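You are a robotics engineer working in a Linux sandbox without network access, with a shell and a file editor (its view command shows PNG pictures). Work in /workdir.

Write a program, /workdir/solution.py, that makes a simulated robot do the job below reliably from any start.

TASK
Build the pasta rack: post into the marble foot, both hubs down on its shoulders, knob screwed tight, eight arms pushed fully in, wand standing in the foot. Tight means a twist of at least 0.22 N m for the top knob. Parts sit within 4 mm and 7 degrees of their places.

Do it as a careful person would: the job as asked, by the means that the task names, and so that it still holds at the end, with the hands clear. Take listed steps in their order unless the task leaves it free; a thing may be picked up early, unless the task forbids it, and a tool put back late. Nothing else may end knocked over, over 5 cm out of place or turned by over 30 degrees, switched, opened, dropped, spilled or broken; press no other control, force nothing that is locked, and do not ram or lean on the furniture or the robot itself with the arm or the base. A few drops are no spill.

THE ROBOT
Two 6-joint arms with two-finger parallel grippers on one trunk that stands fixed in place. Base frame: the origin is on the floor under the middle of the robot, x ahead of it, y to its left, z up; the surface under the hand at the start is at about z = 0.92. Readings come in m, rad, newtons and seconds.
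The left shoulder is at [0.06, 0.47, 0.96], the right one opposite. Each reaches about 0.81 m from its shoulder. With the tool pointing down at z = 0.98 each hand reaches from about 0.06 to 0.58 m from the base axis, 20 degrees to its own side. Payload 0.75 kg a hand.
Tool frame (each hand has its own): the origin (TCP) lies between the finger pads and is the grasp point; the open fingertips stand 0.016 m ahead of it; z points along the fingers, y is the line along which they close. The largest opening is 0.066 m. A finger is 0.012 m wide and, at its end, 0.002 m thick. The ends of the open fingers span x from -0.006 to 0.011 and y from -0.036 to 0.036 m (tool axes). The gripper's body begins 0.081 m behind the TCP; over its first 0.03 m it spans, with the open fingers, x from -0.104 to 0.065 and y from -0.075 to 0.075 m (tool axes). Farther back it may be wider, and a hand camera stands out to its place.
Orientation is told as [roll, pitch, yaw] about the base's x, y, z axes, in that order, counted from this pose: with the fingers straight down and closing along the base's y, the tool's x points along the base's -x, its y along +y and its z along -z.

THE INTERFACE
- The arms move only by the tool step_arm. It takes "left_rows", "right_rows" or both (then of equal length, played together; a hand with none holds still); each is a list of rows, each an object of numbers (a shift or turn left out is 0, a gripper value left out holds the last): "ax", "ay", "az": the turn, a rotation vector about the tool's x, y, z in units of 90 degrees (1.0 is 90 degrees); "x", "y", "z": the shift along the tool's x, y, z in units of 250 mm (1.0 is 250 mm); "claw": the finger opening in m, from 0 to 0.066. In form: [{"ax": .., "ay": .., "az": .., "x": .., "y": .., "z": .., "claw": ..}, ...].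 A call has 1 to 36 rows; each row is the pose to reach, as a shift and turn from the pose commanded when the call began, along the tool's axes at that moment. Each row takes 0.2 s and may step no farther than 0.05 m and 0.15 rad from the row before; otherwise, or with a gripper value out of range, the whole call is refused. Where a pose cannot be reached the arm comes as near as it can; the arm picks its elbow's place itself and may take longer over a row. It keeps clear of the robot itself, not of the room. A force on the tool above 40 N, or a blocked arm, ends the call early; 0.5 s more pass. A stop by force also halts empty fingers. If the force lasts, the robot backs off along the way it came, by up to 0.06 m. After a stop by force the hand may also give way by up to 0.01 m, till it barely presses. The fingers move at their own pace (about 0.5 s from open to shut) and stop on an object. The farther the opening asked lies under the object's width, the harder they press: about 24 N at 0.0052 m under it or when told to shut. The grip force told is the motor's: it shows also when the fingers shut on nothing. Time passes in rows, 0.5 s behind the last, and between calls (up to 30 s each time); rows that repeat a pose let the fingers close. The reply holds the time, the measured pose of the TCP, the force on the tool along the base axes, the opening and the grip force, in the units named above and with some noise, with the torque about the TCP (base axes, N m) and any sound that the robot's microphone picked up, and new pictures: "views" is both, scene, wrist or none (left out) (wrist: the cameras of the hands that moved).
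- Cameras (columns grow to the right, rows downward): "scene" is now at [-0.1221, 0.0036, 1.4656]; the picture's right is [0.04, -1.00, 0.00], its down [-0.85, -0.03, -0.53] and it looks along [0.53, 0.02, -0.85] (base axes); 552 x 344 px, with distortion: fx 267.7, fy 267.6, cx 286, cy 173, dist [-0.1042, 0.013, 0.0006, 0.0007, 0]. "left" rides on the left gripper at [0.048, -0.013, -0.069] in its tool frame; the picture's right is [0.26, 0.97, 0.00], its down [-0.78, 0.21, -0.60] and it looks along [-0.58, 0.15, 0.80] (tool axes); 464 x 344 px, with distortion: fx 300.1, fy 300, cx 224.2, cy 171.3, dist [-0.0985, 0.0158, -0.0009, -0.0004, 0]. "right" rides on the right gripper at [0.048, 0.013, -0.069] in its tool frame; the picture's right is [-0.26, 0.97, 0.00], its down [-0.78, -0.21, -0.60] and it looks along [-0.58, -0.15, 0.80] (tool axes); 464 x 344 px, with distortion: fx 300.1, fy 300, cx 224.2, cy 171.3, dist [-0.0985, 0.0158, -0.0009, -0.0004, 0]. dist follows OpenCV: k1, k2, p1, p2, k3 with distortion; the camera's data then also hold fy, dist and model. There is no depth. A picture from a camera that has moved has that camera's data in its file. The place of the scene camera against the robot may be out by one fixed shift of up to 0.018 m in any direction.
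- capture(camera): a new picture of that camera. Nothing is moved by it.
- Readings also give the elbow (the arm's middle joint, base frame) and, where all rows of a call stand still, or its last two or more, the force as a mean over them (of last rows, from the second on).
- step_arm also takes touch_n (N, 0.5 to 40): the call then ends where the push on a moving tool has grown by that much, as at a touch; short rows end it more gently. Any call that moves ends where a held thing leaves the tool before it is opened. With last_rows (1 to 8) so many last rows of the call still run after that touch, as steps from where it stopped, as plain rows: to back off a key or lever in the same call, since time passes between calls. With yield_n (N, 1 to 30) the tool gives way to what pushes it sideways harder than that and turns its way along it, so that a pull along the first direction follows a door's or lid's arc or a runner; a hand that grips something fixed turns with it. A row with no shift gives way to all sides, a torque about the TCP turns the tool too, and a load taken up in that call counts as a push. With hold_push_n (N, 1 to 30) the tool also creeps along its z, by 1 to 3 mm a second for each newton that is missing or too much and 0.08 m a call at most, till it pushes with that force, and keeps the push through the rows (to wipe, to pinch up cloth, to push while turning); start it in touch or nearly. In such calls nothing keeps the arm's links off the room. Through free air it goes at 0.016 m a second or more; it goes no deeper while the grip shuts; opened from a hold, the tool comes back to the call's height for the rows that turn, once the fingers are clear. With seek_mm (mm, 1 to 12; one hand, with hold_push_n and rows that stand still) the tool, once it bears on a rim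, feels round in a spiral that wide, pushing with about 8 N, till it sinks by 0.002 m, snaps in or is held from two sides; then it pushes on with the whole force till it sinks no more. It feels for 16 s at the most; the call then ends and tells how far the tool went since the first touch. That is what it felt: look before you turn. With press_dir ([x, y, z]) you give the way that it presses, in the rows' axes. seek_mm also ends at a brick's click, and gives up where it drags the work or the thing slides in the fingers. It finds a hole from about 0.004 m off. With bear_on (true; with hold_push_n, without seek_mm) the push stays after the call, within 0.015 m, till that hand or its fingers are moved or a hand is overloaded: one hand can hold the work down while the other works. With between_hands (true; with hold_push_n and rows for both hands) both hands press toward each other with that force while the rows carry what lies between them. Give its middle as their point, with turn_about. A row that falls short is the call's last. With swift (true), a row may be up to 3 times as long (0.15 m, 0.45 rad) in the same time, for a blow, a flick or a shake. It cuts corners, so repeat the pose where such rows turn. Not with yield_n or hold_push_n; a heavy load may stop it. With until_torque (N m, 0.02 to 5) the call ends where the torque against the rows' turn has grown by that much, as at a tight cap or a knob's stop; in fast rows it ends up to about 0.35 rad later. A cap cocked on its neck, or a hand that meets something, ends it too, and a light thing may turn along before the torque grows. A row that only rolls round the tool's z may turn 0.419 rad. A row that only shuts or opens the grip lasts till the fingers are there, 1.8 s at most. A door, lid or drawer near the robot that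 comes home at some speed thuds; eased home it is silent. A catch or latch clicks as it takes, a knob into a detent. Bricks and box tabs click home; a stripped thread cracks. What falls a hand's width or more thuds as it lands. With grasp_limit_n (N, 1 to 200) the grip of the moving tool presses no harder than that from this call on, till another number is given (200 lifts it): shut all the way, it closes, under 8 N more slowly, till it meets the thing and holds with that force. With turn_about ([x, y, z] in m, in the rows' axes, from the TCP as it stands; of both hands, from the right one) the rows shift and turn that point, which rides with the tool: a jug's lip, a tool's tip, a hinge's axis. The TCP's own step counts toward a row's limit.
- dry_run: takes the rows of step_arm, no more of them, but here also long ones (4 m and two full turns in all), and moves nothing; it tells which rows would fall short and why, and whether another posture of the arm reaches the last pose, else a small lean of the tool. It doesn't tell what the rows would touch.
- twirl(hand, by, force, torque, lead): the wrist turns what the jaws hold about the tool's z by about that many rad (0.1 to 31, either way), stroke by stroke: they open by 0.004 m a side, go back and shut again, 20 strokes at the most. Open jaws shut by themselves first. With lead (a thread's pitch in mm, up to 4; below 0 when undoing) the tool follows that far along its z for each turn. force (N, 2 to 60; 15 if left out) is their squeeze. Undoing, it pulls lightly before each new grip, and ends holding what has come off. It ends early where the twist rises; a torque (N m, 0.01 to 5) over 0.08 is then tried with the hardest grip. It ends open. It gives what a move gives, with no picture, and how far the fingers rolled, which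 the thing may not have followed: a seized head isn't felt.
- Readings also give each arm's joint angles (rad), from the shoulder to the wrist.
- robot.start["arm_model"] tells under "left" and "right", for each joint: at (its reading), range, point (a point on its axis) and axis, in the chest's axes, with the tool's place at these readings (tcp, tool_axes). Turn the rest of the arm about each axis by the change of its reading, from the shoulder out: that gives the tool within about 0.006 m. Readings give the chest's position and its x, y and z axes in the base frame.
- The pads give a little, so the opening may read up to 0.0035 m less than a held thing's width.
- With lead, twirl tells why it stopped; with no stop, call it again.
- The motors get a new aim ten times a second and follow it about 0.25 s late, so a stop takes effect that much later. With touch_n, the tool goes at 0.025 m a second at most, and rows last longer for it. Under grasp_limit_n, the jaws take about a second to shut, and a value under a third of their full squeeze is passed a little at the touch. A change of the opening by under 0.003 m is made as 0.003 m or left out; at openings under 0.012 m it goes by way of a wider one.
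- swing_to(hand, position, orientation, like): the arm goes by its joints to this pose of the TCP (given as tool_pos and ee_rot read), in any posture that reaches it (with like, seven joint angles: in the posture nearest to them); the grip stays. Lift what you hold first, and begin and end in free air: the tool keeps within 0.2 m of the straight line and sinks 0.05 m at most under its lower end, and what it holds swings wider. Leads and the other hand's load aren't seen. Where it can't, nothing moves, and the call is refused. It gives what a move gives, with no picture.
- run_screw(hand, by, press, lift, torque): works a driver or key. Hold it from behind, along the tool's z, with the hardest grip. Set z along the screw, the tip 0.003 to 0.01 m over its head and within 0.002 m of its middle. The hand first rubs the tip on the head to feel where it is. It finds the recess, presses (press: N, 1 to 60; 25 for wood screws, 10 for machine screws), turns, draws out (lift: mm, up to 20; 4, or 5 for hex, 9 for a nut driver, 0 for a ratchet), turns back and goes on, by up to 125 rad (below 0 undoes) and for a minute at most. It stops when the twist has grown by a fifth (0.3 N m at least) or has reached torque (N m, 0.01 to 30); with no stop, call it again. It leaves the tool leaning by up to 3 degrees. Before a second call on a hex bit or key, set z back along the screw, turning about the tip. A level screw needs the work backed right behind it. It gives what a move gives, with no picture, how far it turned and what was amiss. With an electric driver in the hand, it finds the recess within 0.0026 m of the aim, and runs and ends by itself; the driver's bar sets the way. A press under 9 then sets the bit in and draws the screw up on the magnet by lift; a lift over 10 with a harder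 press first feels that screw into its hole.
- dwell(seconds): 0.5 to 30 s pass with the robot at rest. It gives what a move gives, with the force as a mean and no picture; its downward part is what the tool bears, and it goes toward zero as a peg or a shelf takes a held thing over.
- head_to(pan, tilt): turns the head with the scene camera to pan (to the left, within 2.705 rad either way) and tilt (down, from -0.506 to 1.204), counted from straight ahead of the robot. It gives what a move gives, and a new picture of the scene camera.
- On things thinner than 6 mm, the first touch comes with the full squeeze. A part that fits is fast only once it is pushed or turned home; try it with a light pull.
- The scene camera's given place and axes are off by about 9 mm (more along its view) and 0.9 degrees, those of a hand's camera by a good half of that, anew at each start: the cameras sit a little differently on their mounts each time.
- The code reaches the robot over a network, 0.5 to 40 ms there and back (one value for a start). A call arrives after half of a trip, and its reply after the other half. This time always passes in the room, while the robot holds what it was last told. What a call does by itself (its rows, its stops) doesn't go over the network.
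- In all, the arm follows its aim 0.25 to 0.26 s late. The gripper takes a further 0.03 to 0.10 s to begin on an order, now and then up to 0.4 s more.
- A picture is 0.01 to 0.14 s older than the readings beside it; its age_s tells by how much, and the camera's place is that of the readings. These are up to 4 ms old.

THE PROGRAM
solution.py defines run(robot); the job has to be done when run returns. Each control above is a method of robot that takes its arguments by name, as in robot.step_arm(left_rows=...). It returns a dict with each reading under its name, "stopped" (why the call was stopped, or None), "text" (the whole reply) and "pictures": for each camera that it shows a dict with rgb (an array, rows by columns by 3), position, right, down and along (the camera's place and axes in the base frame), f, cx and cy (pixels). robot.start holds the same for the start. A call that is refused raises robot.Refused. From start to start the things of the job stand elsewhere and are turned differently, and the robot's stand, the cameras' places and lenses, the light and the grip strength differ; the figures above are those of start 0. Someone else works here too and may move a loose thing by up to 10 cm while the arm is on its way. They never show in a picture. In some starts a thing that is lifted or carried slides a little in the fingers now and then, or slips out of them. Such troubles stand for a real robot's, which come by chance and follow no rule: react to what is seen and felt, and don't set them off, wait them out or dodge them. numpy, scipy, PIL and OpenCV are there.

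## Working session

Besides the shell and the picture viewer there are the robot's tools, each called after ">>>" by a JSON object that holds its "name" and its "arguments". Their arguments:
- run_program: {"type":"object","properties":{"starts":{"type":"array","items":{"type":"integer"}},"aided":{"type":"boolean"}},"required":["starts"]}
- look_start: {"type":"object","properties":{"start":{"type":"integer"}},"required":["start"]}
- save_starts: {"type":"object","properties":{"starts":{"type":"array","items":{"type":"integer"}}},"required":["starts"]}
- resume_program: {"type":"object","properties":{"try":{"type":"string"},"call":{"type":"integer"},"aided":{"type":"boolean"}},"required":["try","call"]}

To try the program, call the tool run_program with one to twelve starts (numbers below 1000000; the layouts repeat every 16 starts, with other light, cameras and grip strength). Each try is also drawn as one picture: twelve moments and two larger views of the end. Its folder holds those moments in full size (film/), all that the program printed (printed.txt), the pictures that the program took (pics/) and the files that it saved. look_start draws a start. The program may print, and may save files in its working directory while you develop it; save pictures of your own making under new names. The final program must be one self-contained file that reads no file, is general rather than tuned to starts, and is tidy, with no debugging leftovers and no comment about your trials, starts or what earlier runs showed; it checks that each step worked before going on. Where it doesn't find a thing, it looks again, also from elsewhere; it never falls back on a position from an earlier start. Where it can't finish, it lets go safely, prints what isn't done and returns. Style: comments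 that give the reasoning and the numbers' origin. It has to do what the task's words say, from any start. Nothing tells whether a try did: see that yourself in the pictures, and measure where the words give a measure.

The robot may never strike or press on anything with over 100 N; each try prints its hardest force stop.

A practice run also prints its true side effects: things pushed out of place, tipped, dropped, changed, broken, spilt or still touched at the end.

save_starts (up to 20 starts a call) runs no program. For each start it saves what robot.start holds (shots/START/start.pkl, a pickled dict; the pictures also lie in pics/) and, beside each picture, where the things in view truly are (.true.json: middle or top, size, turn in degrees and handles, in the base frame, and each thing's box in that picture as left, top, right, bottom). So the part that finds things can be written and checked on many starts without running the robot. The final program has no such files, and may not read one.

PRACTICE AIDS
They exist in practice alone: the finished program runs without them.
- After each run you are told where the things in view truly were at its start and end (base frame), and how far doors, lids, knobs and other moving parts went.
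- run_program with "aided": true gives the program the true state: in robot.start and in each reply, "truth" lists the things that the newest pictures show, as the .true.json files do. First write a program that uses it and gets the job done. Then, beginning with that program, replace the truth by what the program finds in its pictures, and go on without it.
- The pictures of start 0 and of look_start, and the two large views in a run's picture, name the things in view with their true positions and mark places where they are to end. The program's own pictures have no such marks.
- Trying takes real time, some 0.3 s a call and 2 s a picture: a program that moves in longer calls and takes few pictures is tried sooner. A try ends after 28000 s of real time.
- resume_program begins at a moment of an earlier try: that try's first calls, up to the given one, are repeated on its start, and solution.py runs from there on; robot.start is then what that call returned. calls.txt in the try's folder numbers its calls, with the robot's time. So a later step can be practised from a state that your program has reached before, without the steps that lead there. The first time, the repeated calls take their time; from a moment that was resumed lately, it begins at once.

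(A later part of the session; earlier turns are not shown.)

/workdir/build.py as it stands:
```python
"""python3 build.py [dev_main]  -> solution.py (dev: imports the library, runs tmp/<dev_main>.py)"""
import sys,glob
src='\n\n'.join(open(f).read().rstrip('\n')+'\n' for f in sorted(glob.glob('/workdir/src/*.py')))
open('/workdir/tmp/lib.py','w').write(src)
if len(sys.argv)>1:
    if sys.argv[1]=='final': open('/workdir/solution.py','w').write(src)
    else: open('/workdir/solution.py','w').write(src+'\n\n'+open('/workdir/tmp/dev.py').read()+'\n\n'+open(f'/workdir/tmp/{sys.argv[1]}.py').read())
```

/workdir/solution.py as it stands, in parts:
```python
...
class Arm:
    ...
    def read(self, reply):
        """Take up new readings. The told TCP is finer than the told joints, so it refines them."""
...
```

```bash
cd /workdir && cat src/f_vision.py src/g_finding.py
```

```text
# ---------------------------------------------------------------------------------------------
# Seeing. A part is measured by fitting the edges of its shape to the edges in a picture.
# ---------------------------------------------------------------------------------------------

class Camera:
    """A lens at a pose, with what stands in its view; a View has a picture as well."""

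    def __init__(self, picture, T, solids, fingers=()):
        self.focal, self.centre = np.array([picture['f'], picture['fy']]), np.array([picture['cx'], picture['cy']])
        self.dist, self.size = np.array(picture['dist'], float), np.array(picture['rgb'].shape[1::-1])
        self.pose, self.solids = T, solids
        self.free = np.ones(self.size[::-1], np.uint8)
        for hull in fingers:
            X = np.vstack([np.linspace(a, b, 7) for a in hull for b in hull])
            X = X[abs(X[:, :2]).max(1) < 1.5 * X[:, 2]]
            if len(X):
                cv2.fillConvexPoly(self.free, cv2.convexHull(self.project(X).astype(np.int32)), 0)
        self.free = cv2.erode(self.free, np.ones((5, 5), np.uint8))

    def project(self, X):
        a, b = np.moveaxis(np.clip(X[..., :2] / np.maximum(X[..., 2:], 1e-3), -1.6, 1.6), -1, 0)
        k1, k2, p1, p2 = self.dist[:4]
        r2 = a * a + b * b
        bulge = 1 + k1 * r2 + k2 * r2 * r2
        return self.centre + self.focal * np.stack([a * bulge + 2 * p1 * a * b + p2 * (r2 + 2 * a * a),
                                                    b * bulge + p1 * (r2 + 2 * b * b) + 2 * p2 * a * b], -1)

    def rays(self, uv):
        K = np.array([[self.focal[0], 0, self.centre[0]], [0, self.focal[1], self.centre[1]], [0, 0, 1]])
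        flat = cv2.undistortPointsIter(np.array(uv, float).reshape(-1, 1, 2), K, self.dist, None, None, (3, 20, 1e-8))
        return np.c_[flat[:, 0], np.ones(len(flat))]

    def shows(self, uv, masked=True):
        inside = ((uv > 3) & (uv < self.size - 4)).all(-1)
        column, row = np.moveaxis(np.where(inside[..., None], uv + 0.5, 0).astype(int), -1, 0)
        return inside & (self.free[row, column] > 0) if masked else inside

    @staticmethod
    def hidden(X, boxes, halves, rounds):
        """Whether the sight lines to these points pass through a box or drum (all in camera axes)."""
        back = inverse(boxes)
        eye, line = back[:, None, :3, 3], X @ np.swapaxes(back[:, :3, :3], 1, 2)
        line, halves = np.where(abs(line) < 1e-9, 1e-9, line), halves[:, None] - 0.3 * MM
        enter, leave = (-np.sign(line) * halves - eye) / line, (np.sign(line) * halves - eye) / line
        a, b = (line[..., :2] ** 2).sum(-1), (line[..., :2] * eye[..., :2]).sum(-1)
        root = np.sqrt(np.maximum(b * b - a * ((eye[..., :2] ** 2).sum(-1) - halves[..., 0] ** 2), 0))
        enter = np.maximum(enter.max(-1), np.where(rounds[:, None], (-b - root) / a, -np.inf))
        leave = np.minimum(leave.min(-1), np.where(rounds[:, None], (-b + root) / a, np.inf))
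        return ((enter < leave) & (enter < 1) & (enter > 0)).any(0)

    def screens(self, thing):
        """The boxes of everything but this thing, in camera axes."""
        others = [(shape, inverse(self.pose) @ T) for owner, shape, T in self.solids if owner is not thing]
        return (np.concatenate([T @ shape.boxes for shape, T in others]),
                np.concatenate([shape.halves for shape, _ in others]),
                np.concatenate([shape.rounds for shape, _ in others]))

    def marks(self, shape, T, screens, masked=True):
        """The visible edge points of a shape at T (camera axes): the points, their pixels, their
        normals there and how far (px) a twist of the shape moves them along these."""
        points, tangents = shape.outline(inverse(T)[:3, 3])
        X = carry(T, points)
        uv = self.project(X)
        keep = (X[:, 2] > 0.02) & self.shows(uv, masked)
        if masked:
            keep[keep] = ~self.hidden(X[keep], *screens)
            if shape.profile is None:
                keep[keep] = ~self.hidden(X[keep], T @ shape.boxes, shape.halves, shape.rounds)
        points, tangents, X, uv = points[keep], tangents[keep], X[keep], uv[keep]
        slopes = (self.project(X[:, None] + 1e-5 * T[:3, :3].T) - uv[:, None]) / 1e-5
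        run = (tangents[..., None] * slopes).sum(1)
        normals = unit(run[:, ::-1] * [1, -1])
        # Two edges within 3 px of each other blur into one, and one seen end-on has no direction.
        step = uv - uv[:, None]
        off, along = abs((step * normals[:, None]).sum(2)), abs((step * unit(run)[:, None]).sum(2))
        crowded = (off > 0.5 + 0.3 * along) & (off < 3) & (along < 6) & (abs(normals @ normals.T) > 0.97)
        keep = ~crowded.any(1) & (norm(run) * X[:, 2] > 0.3 * self.focal[0])
        push = (slopes * normals[:, None]).sum(2)
        return points[keep], uv[keep], normals[keep], np.c_[push, np.cross(points, push)][keep]

    def jitter(self, shape, T):
        """What one picture can't tell of a pose, as blur and bevels shift all edges by some 0.25 px."""
        middle = shape.points.mean(0)
        X = carry(T, middle)
        sight, pixel = unit(X) @ T[:3, :3], 0.25 * norm(X) / self.focal[0]
        cov = np.diag([(0.1 * MM) ** 2 + (0.5 * pixel) ** 2] * 3 + [(0.1 * DEG) ** 2] * 3)
        cov[:3, :3] += np.outer(sight, sight) * (pixel * norm(X) / shape.girth) ** 2
        return adjoint(pose(middle)) @ cov @ adjoint(pose(middle)).T


class View(Camera):
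    EDGE = 0.4          # px by which a single edge point may be off
    MARGIN = 120        # px round the edge maps, so that a search may run over the picture's rim

    def __init__(self, picture, T, solids, fingers=()):
        super().__init__(picture, T, solids, fingers)
        self.raw = picture['rgb']
        self.image = cv2.GaussianBlur(self.raw.astype(np.float32), (0, 0), 0.6)
        self.maps = None

    def edges(self, uv, normals, reach):
        """The offset (px) along each normal to the likeliest edge, that edge's strength, and how
        clearly (0 to 1) it runs the way it should, which grain and clutter seldom do."""
        offsets = np.arange(-reach - 1, reach + 1.01, 0.5)
        grid = uv[:, None] + offsets[:, None] * normals[:, None]
        strips = [cv2.remap(self.image, (grid + k * (normals[:, ::-1] * [1, -1])[:, None]).astype(np.float32), None,
                            cv2.INTER_CUBIC, borderMode=cv2.BORDER_REPLICATE) for k in (-1, 0, 1)]
        colours, offsets = np.maximum(sum(strips) / 3, 0), offsets[2:-2]
        strength, astray = norm(colours[:, 3:-1] - colours[:, 1:-3]), norm(strips[2] - strips[0])[:, 2:-2]
        # A lens blurs light, not grey values: with the gamma left in, edges lie 0.2 px to their dark side.
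        steep = norm(colours[:, 2:] ** 1.4 - colours[:, :-2] ** 1.4)
        before, at, after = steep[:, :-2], steep[:, 1:-1], steep[:, 2:]
        strength = strength * ((at >= before) & (at > after))
        best = np.arange(len(uv)), (np.sqrt(strength) * np.exp(-0.5 * (offsets / (0.8 * reach)) ** 2)).argmax(1)
        bend = np.minimum(before[best] - 2 * at[best] + after[best], -1e-9)
        return (offsets[best[1]] + 0.5 * np.clip(0.5 * (before[best] - after[best]) / bend, -1, 1), strength[best],
                strength[best] ** 2 / (strength[best] ** 2 + astray[best] ** 2 + 3 ** 2))

    def edge_maps(self):
        """How clear an edge of each of 8 directions is at each pixel, above its surroundings."""
        if self.maps is None:
            smooth = cv2.GaussianBlur(self.image, (0, 0), 1.1)
            right, down = cv2.Sobel(smooth, -1, 1, 0) / 8, cv2.Sobel(smooth, -1, 0, 1) / 8
            maps = []
            for a in np.arange(8) * np.pi / 8:
                c, s = np.float32(np.cos(a)), np.float32(np.sin(a))
                steep = np.maximum(norm(right * c + down * s) - norm(down * c - right * s), 0)
                steep /= steep + 4
                maps.append(np.pad((steep - cv2.blur(steep, (15, 15))) * self.free, self.MARGIN))
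            self.maps = np.array(maps)
        return self.maps

    def best_shift(self, maps, layers, uv, reach):
        """The shift, within reach px, at which these pixels score highest in their layers."""
        corner = np.clip(np.round(uv).astype(int) + self.MARGIN - reach, 0, self.size + 2 * (self.MARGIN - reach) - 1)
        windows = np.lib.stride_tricks.sliding_window_view(maps, (2 * reach + 1,) * 2, (1, 2))
        scores = windows[layers, corner[:, 1], corner[:, 0]].sum(0)
        row, column = np.unravel_index(scores.argmax(), scores.shape)
        return scores[row, column], np.array([column, row]) - reach

    def search(self, shape, T, cov, marks, random):
        """Twists of T, drawn from its doubt, at which the shape's edges fall on the picture's."""
        points, uv, normals, moves = (m[::len(m) // 130 + 1] for m in marks)
        doubt = np.sqrt(((moves @ cov) * moves).sum(1)).max()
        if doubt < 1.2:
            return [np.zeros(6)]
        slopes = (self.project(np.array([carry(twisted(T, 1e-4 * e), points) for e in np.eye(6)])) - uv) / 1e-4
        drift = slopes.mean(1).T
        gain = cov @ drift.T @ np.linalg.inv(drift @ cov @ drift.T + 0.25 * np.eye(2))
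        layers = np.round(heading(normals) / (np.pi / 8)).astype(int) % 8
        # Round by round, ever more closely about the best few of the round before.
        best, share = np.zeros((1, 6)), 1.0
        while share * doubt > 1.2 and share > 0.03:
            draws = random.multivariate_normal(np.zeros(6), cov * share ** 2, int(np.clip(25 * doubt * share, 40, 400)), method='eigh')
            draws[:len(best)] = 0
            twists, found = best[np.arange(len(draws)) % len(best)] + draws, []
            for twist, placed in zip(twists, twisted(T, twists)):
                score, shift = self.best_shift(self.edge_maps(), layers, self.project(carry(placed, points)),
                                               int(min(2 * doubt * share ** 1.5 + 1, 20)))
                twist = twist + gain @ shift
                found.append((score - 0.1 * twist @ np.linalg.solve(cov, twist), twist))
            best = []
            for _, twist in sorted(found, key=lambda f: -f[0])[:60]:
                if len(best) < 12 and all(abs(moves @ (twist - other)).max() > 2.5 for other in best):
                    best.append(twist)
            best, share = np.array(best), share * 0.35
        return [np.zeros(6), *best[:6]]

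    def refine(self, shape, T, cov, twist, screens, masked, reaches):
        """Fit by Gauss-Newton, from a twist of T whose doubt is cov."""
        prior = np.linalg.inv(cov)
        for reach in reaches:
            _, uv, normals, moves = self.marks(shape, twisted(T, twist), screens, masked)
            if len(uv) < 8:
                return None
            offsets, strength, clarity = self.edges(uv, normals, reach)
            for _ in range(3):
                weights = (np.maximum(1 - (offsets / (0.9 * reach)) ** 2, 0) ** 2 / (1 + (offsets / (0.25 * reach)) ** 2)
                           * clarity * strength / (strength + 5) / (self.EDGE * reach / 2) ** 2)
                information = moves.T @ (weights[:, None] * moves)
                step = np.linalg.solve(information + prior, moves.T @ (weights * offsets) - prior @ twist)
                twist, offsets = twist + step, offsets - moves @ step
        met, surprise = np.exp(-(offsets / 1.1) ** 2) * clarity, twist @ prior @ twist
        return Fit(twist, information, (information + prior) @ twist, met.mean(), len(met), surprise,
                   (met - 0.33).sum() - 0.25 * surprise)

    def fit(self, shape, T, cov, screens, random, masked=True):
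        marks = self.marks(shape, T, screens, masked)
        if len(marks[0]) < 10:
            return None
        starts = self.search(shape, T, cov, marks, random)
        reaches = (5, 4, 3, 2, 2) if len(starts) > 1 else (3, 2, 2)
        fits = [self.refine(shape, T, cov, twist, screens, masked, reaches) for twist in starts]
        return max(filter(None, fits), key=lambda fit: fit.merit, default=None)


# Information and pull are what the picture alone says: its cost is twist' information twist / 2 - pull' twist.
Fit = namedtuple('Fit', 'twist information pull quality count surprise merit')


class Eyes:
    # Shares of a shape's edges that are met: about 0.8 by a right fit, 0.2 to 0.4 by clutter alone.
    GOOD, SURE = 0.47, 0.75

    def __init__(self, robot, belief, arms, things, random):
        self.robot, self.belief, self.arms, self.things, self.random = robot, belief, arms, things, random
        self.head = Thing(belief, 'scene', None)
        self.lenses = dict(robot.start['pictures'])

    def place_head(self, picture):
        u, _, v = np.linalg.svd(np.transpose([picture['right'], picture['down'], picture['along']]))
        self.head.put(None, pose(picture['position'], u @ v), spread(12, 0.7))

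    def remember(self):
        """Gives a function that takes back all that is learnt from now on."""
        mean, cov, notes = self.belief.mean.copy(), self.belief.cov.copy(), [dict(vars(thing)) for thing in self.things]

        def take_back():
            self.belief.mean, self.belief.cov = mean.copy(), cov.copy()
            for thing, note in zip(self.things, notes):
                vars(thing).update(note)
        return take_back

    def solids(self, eye):
        solids = [(thing, thing.shape, thing.pose()) for thing in self.things if not thing.missing]
        for arm in self.arms:
            if arm is not eye:
                frames = arm.frames(arm.q)
                solids += [(None, UPPER_ARM, frames[1]), (None, FOREARM, frames[2]), (None, GRIPPER, frames[-1]),
                           (None, arm.fingers.shape, frames[-1])]
        return solids

    def camera(self, eye, picture=None, masked=True):
        """The view of an arm's camera or the head's; without a picture, only its geometry."""
        kind, picture = (View, picture) if picture else (Camera, self.lenses[eye.name])
        hulls = [carry(inverse(eye.lens()), hull) for hull in eye.fingers.shape.hulls] if masked and eye is not self.head else []
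        camera = kind(picture, self.viewpoint(eye)[0], self.solids(eye), hulls)
        camera.eye = eye
        return camera

    def viewpoint(self, eye, q=None):
        """The pose of a camera, and how that follows the belief."""
        if eye is self.head:
            return eye.pose(), eye.jacobian()
        T, J = eye.pose(q) @ eye.lens(), eye.jacobian(q)
        J[:, eye.mount] = adjoint(T)
        return T, J

    def relation(self, eye, thing, share=1.0):
        """A thing's pose in a camera's axes, and how that follows the belief, in the thing's axes."""
        camera, J = self.viewpoint(eye)
        T = thing.pose()
        return inverse(camera) @ T, adjoint(inverse(T)) @ (thing.jacobian() - share * J)

    def match(self, view, thing, knocks=0, guessed=None):
        """Fit a thing that may have had some knocks. Gives the fit (or None), the pose in the
        camera's axes that it started from, and that pose's doubt without knocks. Guessed: a thing whose
        place was read off this same picture. That shares most of the camera's error, and proves nothing."""
        view.pose, view.solids = self.viewpoint(view.eye)[0], self.solids(view.eye)
        T, J = self.relation(view.eye, thing, 0.25 if guessed else 1)
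        cov = J @ self.belief.cov @ J.T + view.jitter(thing.shape, T)
        own = thing is getattr(view.eye, 'fingers', None)
        return view.fit(thing.shape, T, cov + knocks ** 2 * thing.shake(), view.screens(thing), self.random, masked=not own), T, cov

    def measure(self, view, thing, knocks=0, guessed=None):
        """Learn from a thing's fit if that is good; gives whether it is. While the fit leaves doubt,
        the thing is looked for ever farther off, as far as so many knocks would have moved it."""
        fit, T, cov = self.match(view, thing, 0, guessed)
        for k in (3, 9):
            if k <= knocks and not (fit and fit.quality > self.SURE and fit.surprise < 10):
                wider = self.match(view, thing, k)[0]
                if wider and wider.merit > (fit.merit + 1.5 if fit else 3):
                    fit = wider
        # The black fingers have few edges, but clear ones.
        if not fit or fit.quality < (self.SURE if thing.name == 'fingers' else self.GOOD + 2 / fit.count):
            return False
        if guessed:
            guessed.loosen(60)
        elif fit.surprise > 25:
            return False
        else:
            knocked = max((k for k in (0, 1, 2, 4, 9) if k <= knocks + 2), key=lambda k: self.evidence(fit, cov, thing, k))
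            for member in thing.joined():
                member.loosen(knocked)
        self.learn(view, thing, fit, T)
        return True

    @staticmethod
    def evidence(fit, cov, thing, knocks):
        """How likely (as a log) a fit is after so many knocks. One in twelve looks follows a knock."""
        cov = cov + knocks ** 2 * thing.shake()
        spread_ = np.eye(6) + fit.information @ cov
        return (fit.pull @ cov @ np.linalg.solve(spread_, fit.pull) - np.linalg.slogdet(spread_)[1]) / 2 - 2.5 * (knocks > 0)

    def learn(self, view, thing, fit, T):
        """The Kalman filter's step for a fit that started from T, gone over anew if the belief moves far."""
        belief, jitter = self.belief, view.jitter(thing.shape, T)
        seen, rest, before = twisted(T, fit.twist), fit.pull - fit.information @ fit.twist, belief.mean.copy()
        for _ in range(1 if norm(fit.twist[3:]) < 0.5 * DEG else 3):
            T, J = self.relation(view.eye, thing)
            cov = J @ belief.cov @ J.T + jitter
            gain = belief.cov @ J.T @ np.linalg.inv(np.eye(6) + fit.information @ cov)
            belief.mean = before + gain @ (rest + fit.information @ (twist_between(T, seen) + J @ (belief.mean - before)))
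        belief.cov -= gain @ fit.information @ J @ belief.cov
        belief.cov = (belief.cov + belief.cov.T) / 2
        view.pose = self.viewpoint(view.eye)[0]

    def capture(self, eye):
        """A new view. A hand's own fingers show in it, and tell how its camera sits."""
        picture = self.robot.capture(camera=eye.name)['pictures'][eye.name]
        if eye is not self.head:
            self.measure(self.camera(eye, picture, masked=False), eye.fingers)
        return self.camera(eye, picture)

    def look(self, eye, wanted=(), knocks=3):
        """Take a picture and measure all that it shows. Gives those of the wanted things that were
        seen; these alone are searched for farther off as well."""
        view = self.capture(eye)
        seen = [thing for thing in wanted if self.measure(view, thing, knocks)]
        for thing in self.things:
            if not thing.missing and thing not in wanted and len(thing.shape.points) and self.worth_it(eye, thing):
                self.measure(view, thing)
        return seen

    def worth_it(self, eye, thing):
        """Far things are too small to learn from, and are better not mistaken for their neighbours."""
        return norm(self.relation(eye, thing)[0][:3, 3]) < (0.25 + 4 * thing.shape.girth)

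    def doubt_between(self, thing, other, point):
        """The rows that give, from the belief, the error of a thing against another at a point."""
        J = adjoint(pose(-point)) @ (thing.jacobian() - other.jacobian())
        return np.vstack([J[:3], 0.03 * J[3:]])

    def doubt(self, rows):
        return np.sqrt(np.trace(rows @ self.belief.cov @ rows.T))

    def doubt_after(self, camera, eye, q, things, rows):
        """The doubt in those rows that would be left after a picture from this posture."""
        camera.pose, own = self.viewpoint(eye, q)
        J, information, jitter = [], [], []
        for thing in things:
            T = inverse(camera.pose) @ thing.pose()
            moves = camera.marks(thing.shape, T, camera.screens(thing))[3]
            J.append(adjoint(inverse(thing.pose())) @ (thing.jacobian() - own))
            information.append(moves.T @ moves * (len(moves) >= 14) * 0.5 / View.EDGE ** 2)
            jitter.append(camera.jitter(thing.shape, T))
        J, information, cov = np.vstack(J), block_diag(*information), self.belief.cov.copy()
        cov[eye.slop, eye.slop] += np.diag(eye.SLOP ** 2)
        link, spread_ = rows @ cov @ J.T, J @ cov @ J.T + block_diag(*jitter)
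        learnt = link @ np.linalg.solve(np.eye(len(J)) + information @ spread_, information @ link.T)
        return np.sqrt(np.trace(rows @ cov @ rows.T - learnt))
# ---------------------------------------------------------------------------------------------
# Finding. Colour proposes places on the table; the fit of the edges decides between them.
# ---------------------------------------------------------------------------------------------

def ramp(value, low, high):
    return np.clip((value - low) / (high - low), 0, 1)


class Plan:
    """A picture as a map of the table, in cells of 3 mm, as far as the arms reach."""
    CELL = 3 * MM
    GRID = np.stack(np.meshgrid(np.arange(0.2, 0.71, CELL), np.arange(-0.72, 0.72, CELL), indexing='ij'), -1)

    def __init__(self, view):
        self.view = view
        uv, shown = self.pixels(TABLE)
        logs = np.log(view.image + 8)
        near = shown & (self.GRID[..., 0] > 0.26) & (self.GRID[..., 0] < 0.55) & (abs(self.GRID[..., 1]) < 0.55)
        table = cv2.remap(logs, uv, None, cv2.INTER_LINEAR)[near if near.any() else shown]
        # Told as ratios to the orange table's, colours hardly change with exposure and colour cast.
        red, green, blue = np.moveaxis(logs - np.median(table, 0), -1, 0)
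        self.stuffs = {'marble': ramp(blue - red, 0.35, 0.6) * ramp(green, 0.0, 0.3),
                       'pale': ramp(1.2 * green - red, 0.07, 0.2) * ramp(green, -0.1, 0.2),
                       'dark': (ramp(red + 0.45 * blue - 1.6 * green, 0.06, 0.17)
                                * ramp(blue - red, 0.55, 0.35) * ramp(red - green, 0.55, 0.4)),
                       'red': ramp(red - green, 0.25, 0.45)}

    def pixels(self, height):
        X = carry(inverse(self.view.pose), np.dstack([self.GRID, np.full(self.GRID.shape[:2], height)]))
        uv = self.view.project(X)
        return uv.astype(np.float32), (X[..., 2] > 0.02) & (abs(X[..., :2]).max(-1) < 1.5 * X[..., 2]) & self.view.shows(uv)

    def outline(self, solids):
        """The pixels that these (shape, pose) cover."""
        mask = np.zeros(self.view.free.shape, np.uint8)
        for shape, T in solids:
            for corners in shape.corners(inverse(self.view.pose) @ T):
                if (corners[:, 2] > 0.02).all():
                    cv2.fillConvexPoly(mask, cv2.convexHull(np.round(self.view.project(corners) * 8).astype(np.int32)), 1, shift=3)
        return mask

    def unexplained(self, stuff, members):
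        others = [(shape, T) for owner, shape, T in self.view.solids if owner not in members and getattr(owner, 'stuff', 1)]
        return self.stuffs[stuff] * (1 - cv2.dilate(self.outline(others), np.ones((3, 3))))

    def spots(self, members, count):
        """The likeliest shifts and turns on the table for these things together: {thing: its
        pose about the origin}. Each is scored by its colour within its outline, less that round it."""
        corners = {thing: thing.shape.corners(T) for thing, T in members.items()}
        points = np.vstack([c.reshape(-1, 3) for c in corners.values()])
        low, high, radius = points[:, 2].min(), points[:, 2].max(), norm(points[:, :2]).max()
        uv, shown = self.pixels((low + high) / 2)
        maps = {stuff: cv2.remap(self.unexplained(stuff, members).astype(np.float32), uv, None, cv2.INTER_LINEAR) * shown
                for stuff in {thing.stuff for thing in members}}
        gap = int(0.4 * (high - low) / self.CELL)       # seen at a slant, its sides stand out by about this
        half = int(radius / self.CELL) + gap + 4
        best, yaws = np.full(shown.shape, -1.0), np.zeros(shown.shape)
        for yaw in np.arange(0, 2 * np.pi, 6 * MM / radius):
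            score = 0
            for stuff, map_ in maps.items():
                inside = np.zeros((2 * half + 1,) * 2, np.uint8)
                for box in (box for thing in members if thing.stuff == stuff for box in corners[thing]):
                    cells = carry(turn('z', yaw), box)[:, 1::-1] / self.CELL + half
                    cv2.fillConvexPoly(inside, cv2.convexHull(np.round(cells * 8).astype(np.int32)), 1, shift=3)
                near, far = (cv2.dilate(inside, np.ones((3, 3)), iterations=n).astype(np.float32) for n in (gap, gap + 3))
                kernel = inside / inside.sum() - (far - near) / (far - near).sum()
                score = score + cv2.filter2D(map_, -1, kernel.astype(np.float32), borderType=cv2.BORDER_REPLICATE) / len(maps)
            yaws[score > best], best = yaw, np.maximum(best, score)
        found = []
        best[(self.GRID[..., 0] < 0.23) | (self.GRID[..., 0] > 0.68)] = -1
        while len(found) < count and best.max() > 0.12:
            cell = np.unravel_index(best.argmax(), best.shape)
            found.append((best[cell], pose(np.r_[self.GRID[cell], 0]) @ turn('z', yaws[cell])))
            best[norm(self.GRID - self.GRID[cell]) < 0.025] = -1
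        return found

    def contrast(self, thing, T):
        """The same score in the picture itself, for a pose that has been fitted."""
        inside = self.outline([(thing.shape, T)])
        around = cv2.dilate(inside, np.ones((9, 9))) - cv2.dilate(inside, np.ones((3, 3)))
        stuff = self.unexplained(thing.stuff, [thing])
        return np.sum(stuff * inside) / max(inside.sum(), 1) - np.sum(stuff * around) / max(around.sum(), 1)

    def propped(self, part, T):
        """The ways in which a part that shows at T may lie: (its pose, by how many mm that may be askew)."""
        ways, sight = [(T, 0)], self.view.pose[:3, 3] - carry(T, part.middle)
        for owner, shape, support in self.view.solids:
            if getattr(owner, 'name', '') in ('foot', 'rest') and owner is not part:
                if gaps_between(boxes_of(part.shape, T[None]), boxes_of(shape, support))[0] < 0.02:
                    top = shape.corners(support)[..., 2].max() - TABLE
                    ways += [(shifted(T, sight / sight[2] * share * top), askew) for share, askew in ((0.5, 10), (1, 4))]
        return ways

    def darkness(self, point):
        """How dark a spot is against the 9 mm round it, from 0 to 1."""
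        ring = point + 0.011 * spins(8)[:, :3, 0]
        uv = self.view.project(carry(inverse(self.view.pose), np.vstack([point + 0.002 * spins(8)[:, :3, 0], ring])))
        grey = cv2.remap(self.view.image, uv[None].astype(np.float32), None, cv2.INTER_LINEAR)[0].sum(1)
        return 1 - grey[:8].mean() / np.median(grey[8:]) if self.view.shows(uv).all() else 0.0


def find(eyes, view, part, fallen=False):
    """Search the table for a part, with what it carries; if it isn't there, nothing is changed.
    One that may have fallen can lie on any side, and be propped up on the foot or the rest."""
    take_back, was = eyes.remember(), part.pose() if part.known else None
    part.sought = True
    view.pose, view.solids = eyes.viewpoint(view.eye)[0], eyes.solids(view.eye)
    plan, found = Plan(view), []
    load = [other for other in eyes.things if other.parent is part]
    for resting in part.restings[:None if fallen else 1]:
        members = {part: resting} if part.stuff else {other: resting @ other.local() for other in load}
        for score, spot in plan.spots(members, 5) if members else []:
            if not part.stuff:
                found.append((score + 0.7, spot @ resting, 0))
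                continue
            for T in spot @ spins(2) @ resting:
                for T, askew in plan.propped(part, T) if fallen else [(T, 0)]:
                    part.lay(T, 6, askew)
                    fit = eyes.match(view, part, guessed=part)[0]
                    if fit and fit.quality > eyes.GOOD:
                        contrast = plan.contrast(part, twisted(T, fit.twist))
                        found.append((fit.quality - 2 / fit.count + 0.5 * contrast - 0.004 * (fit.surprise + askew), T, askew))
    for score, T, askew in sorted(found, key=lambda f: -f[0]):
        part.lay(T, 6 if part.stuff else 3, askew)
        if score < 0.75 or not any(eyes.measure(view, member, guessed=part) for member in members):
            continue
        if part.name != 'foot':
            return True
        # Only the wand's hole tells the foot's corners apart. It is dark by 0.4, a vein by 0.1.
        # A foot that was known before has turned by less than 45 degrees since.
        turns = part.pose() @ spins(4)
        signs = np.array([plan.darkness(carry(T, np.array([*WAND_HOLE, FOOT_TOP]) * MM)) for T in turns])
        if load:
            signs = turns[:, :3, 0] @ was[:3, 0]
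        part.lay(turns[signs.argmax()], 2)
        if signs.max() > 0.22 and eyes.measure(view, part, guessed=part):
            return True
    take_back()
    return False
```

```bash
cd /workdir && python3 build.py full && python3 -c "import ast;ast.parse(open('solution.py').read())" && rm -rf tmp/src_023 && cp -r src tmp/src_023
```

```text
(no output)
```

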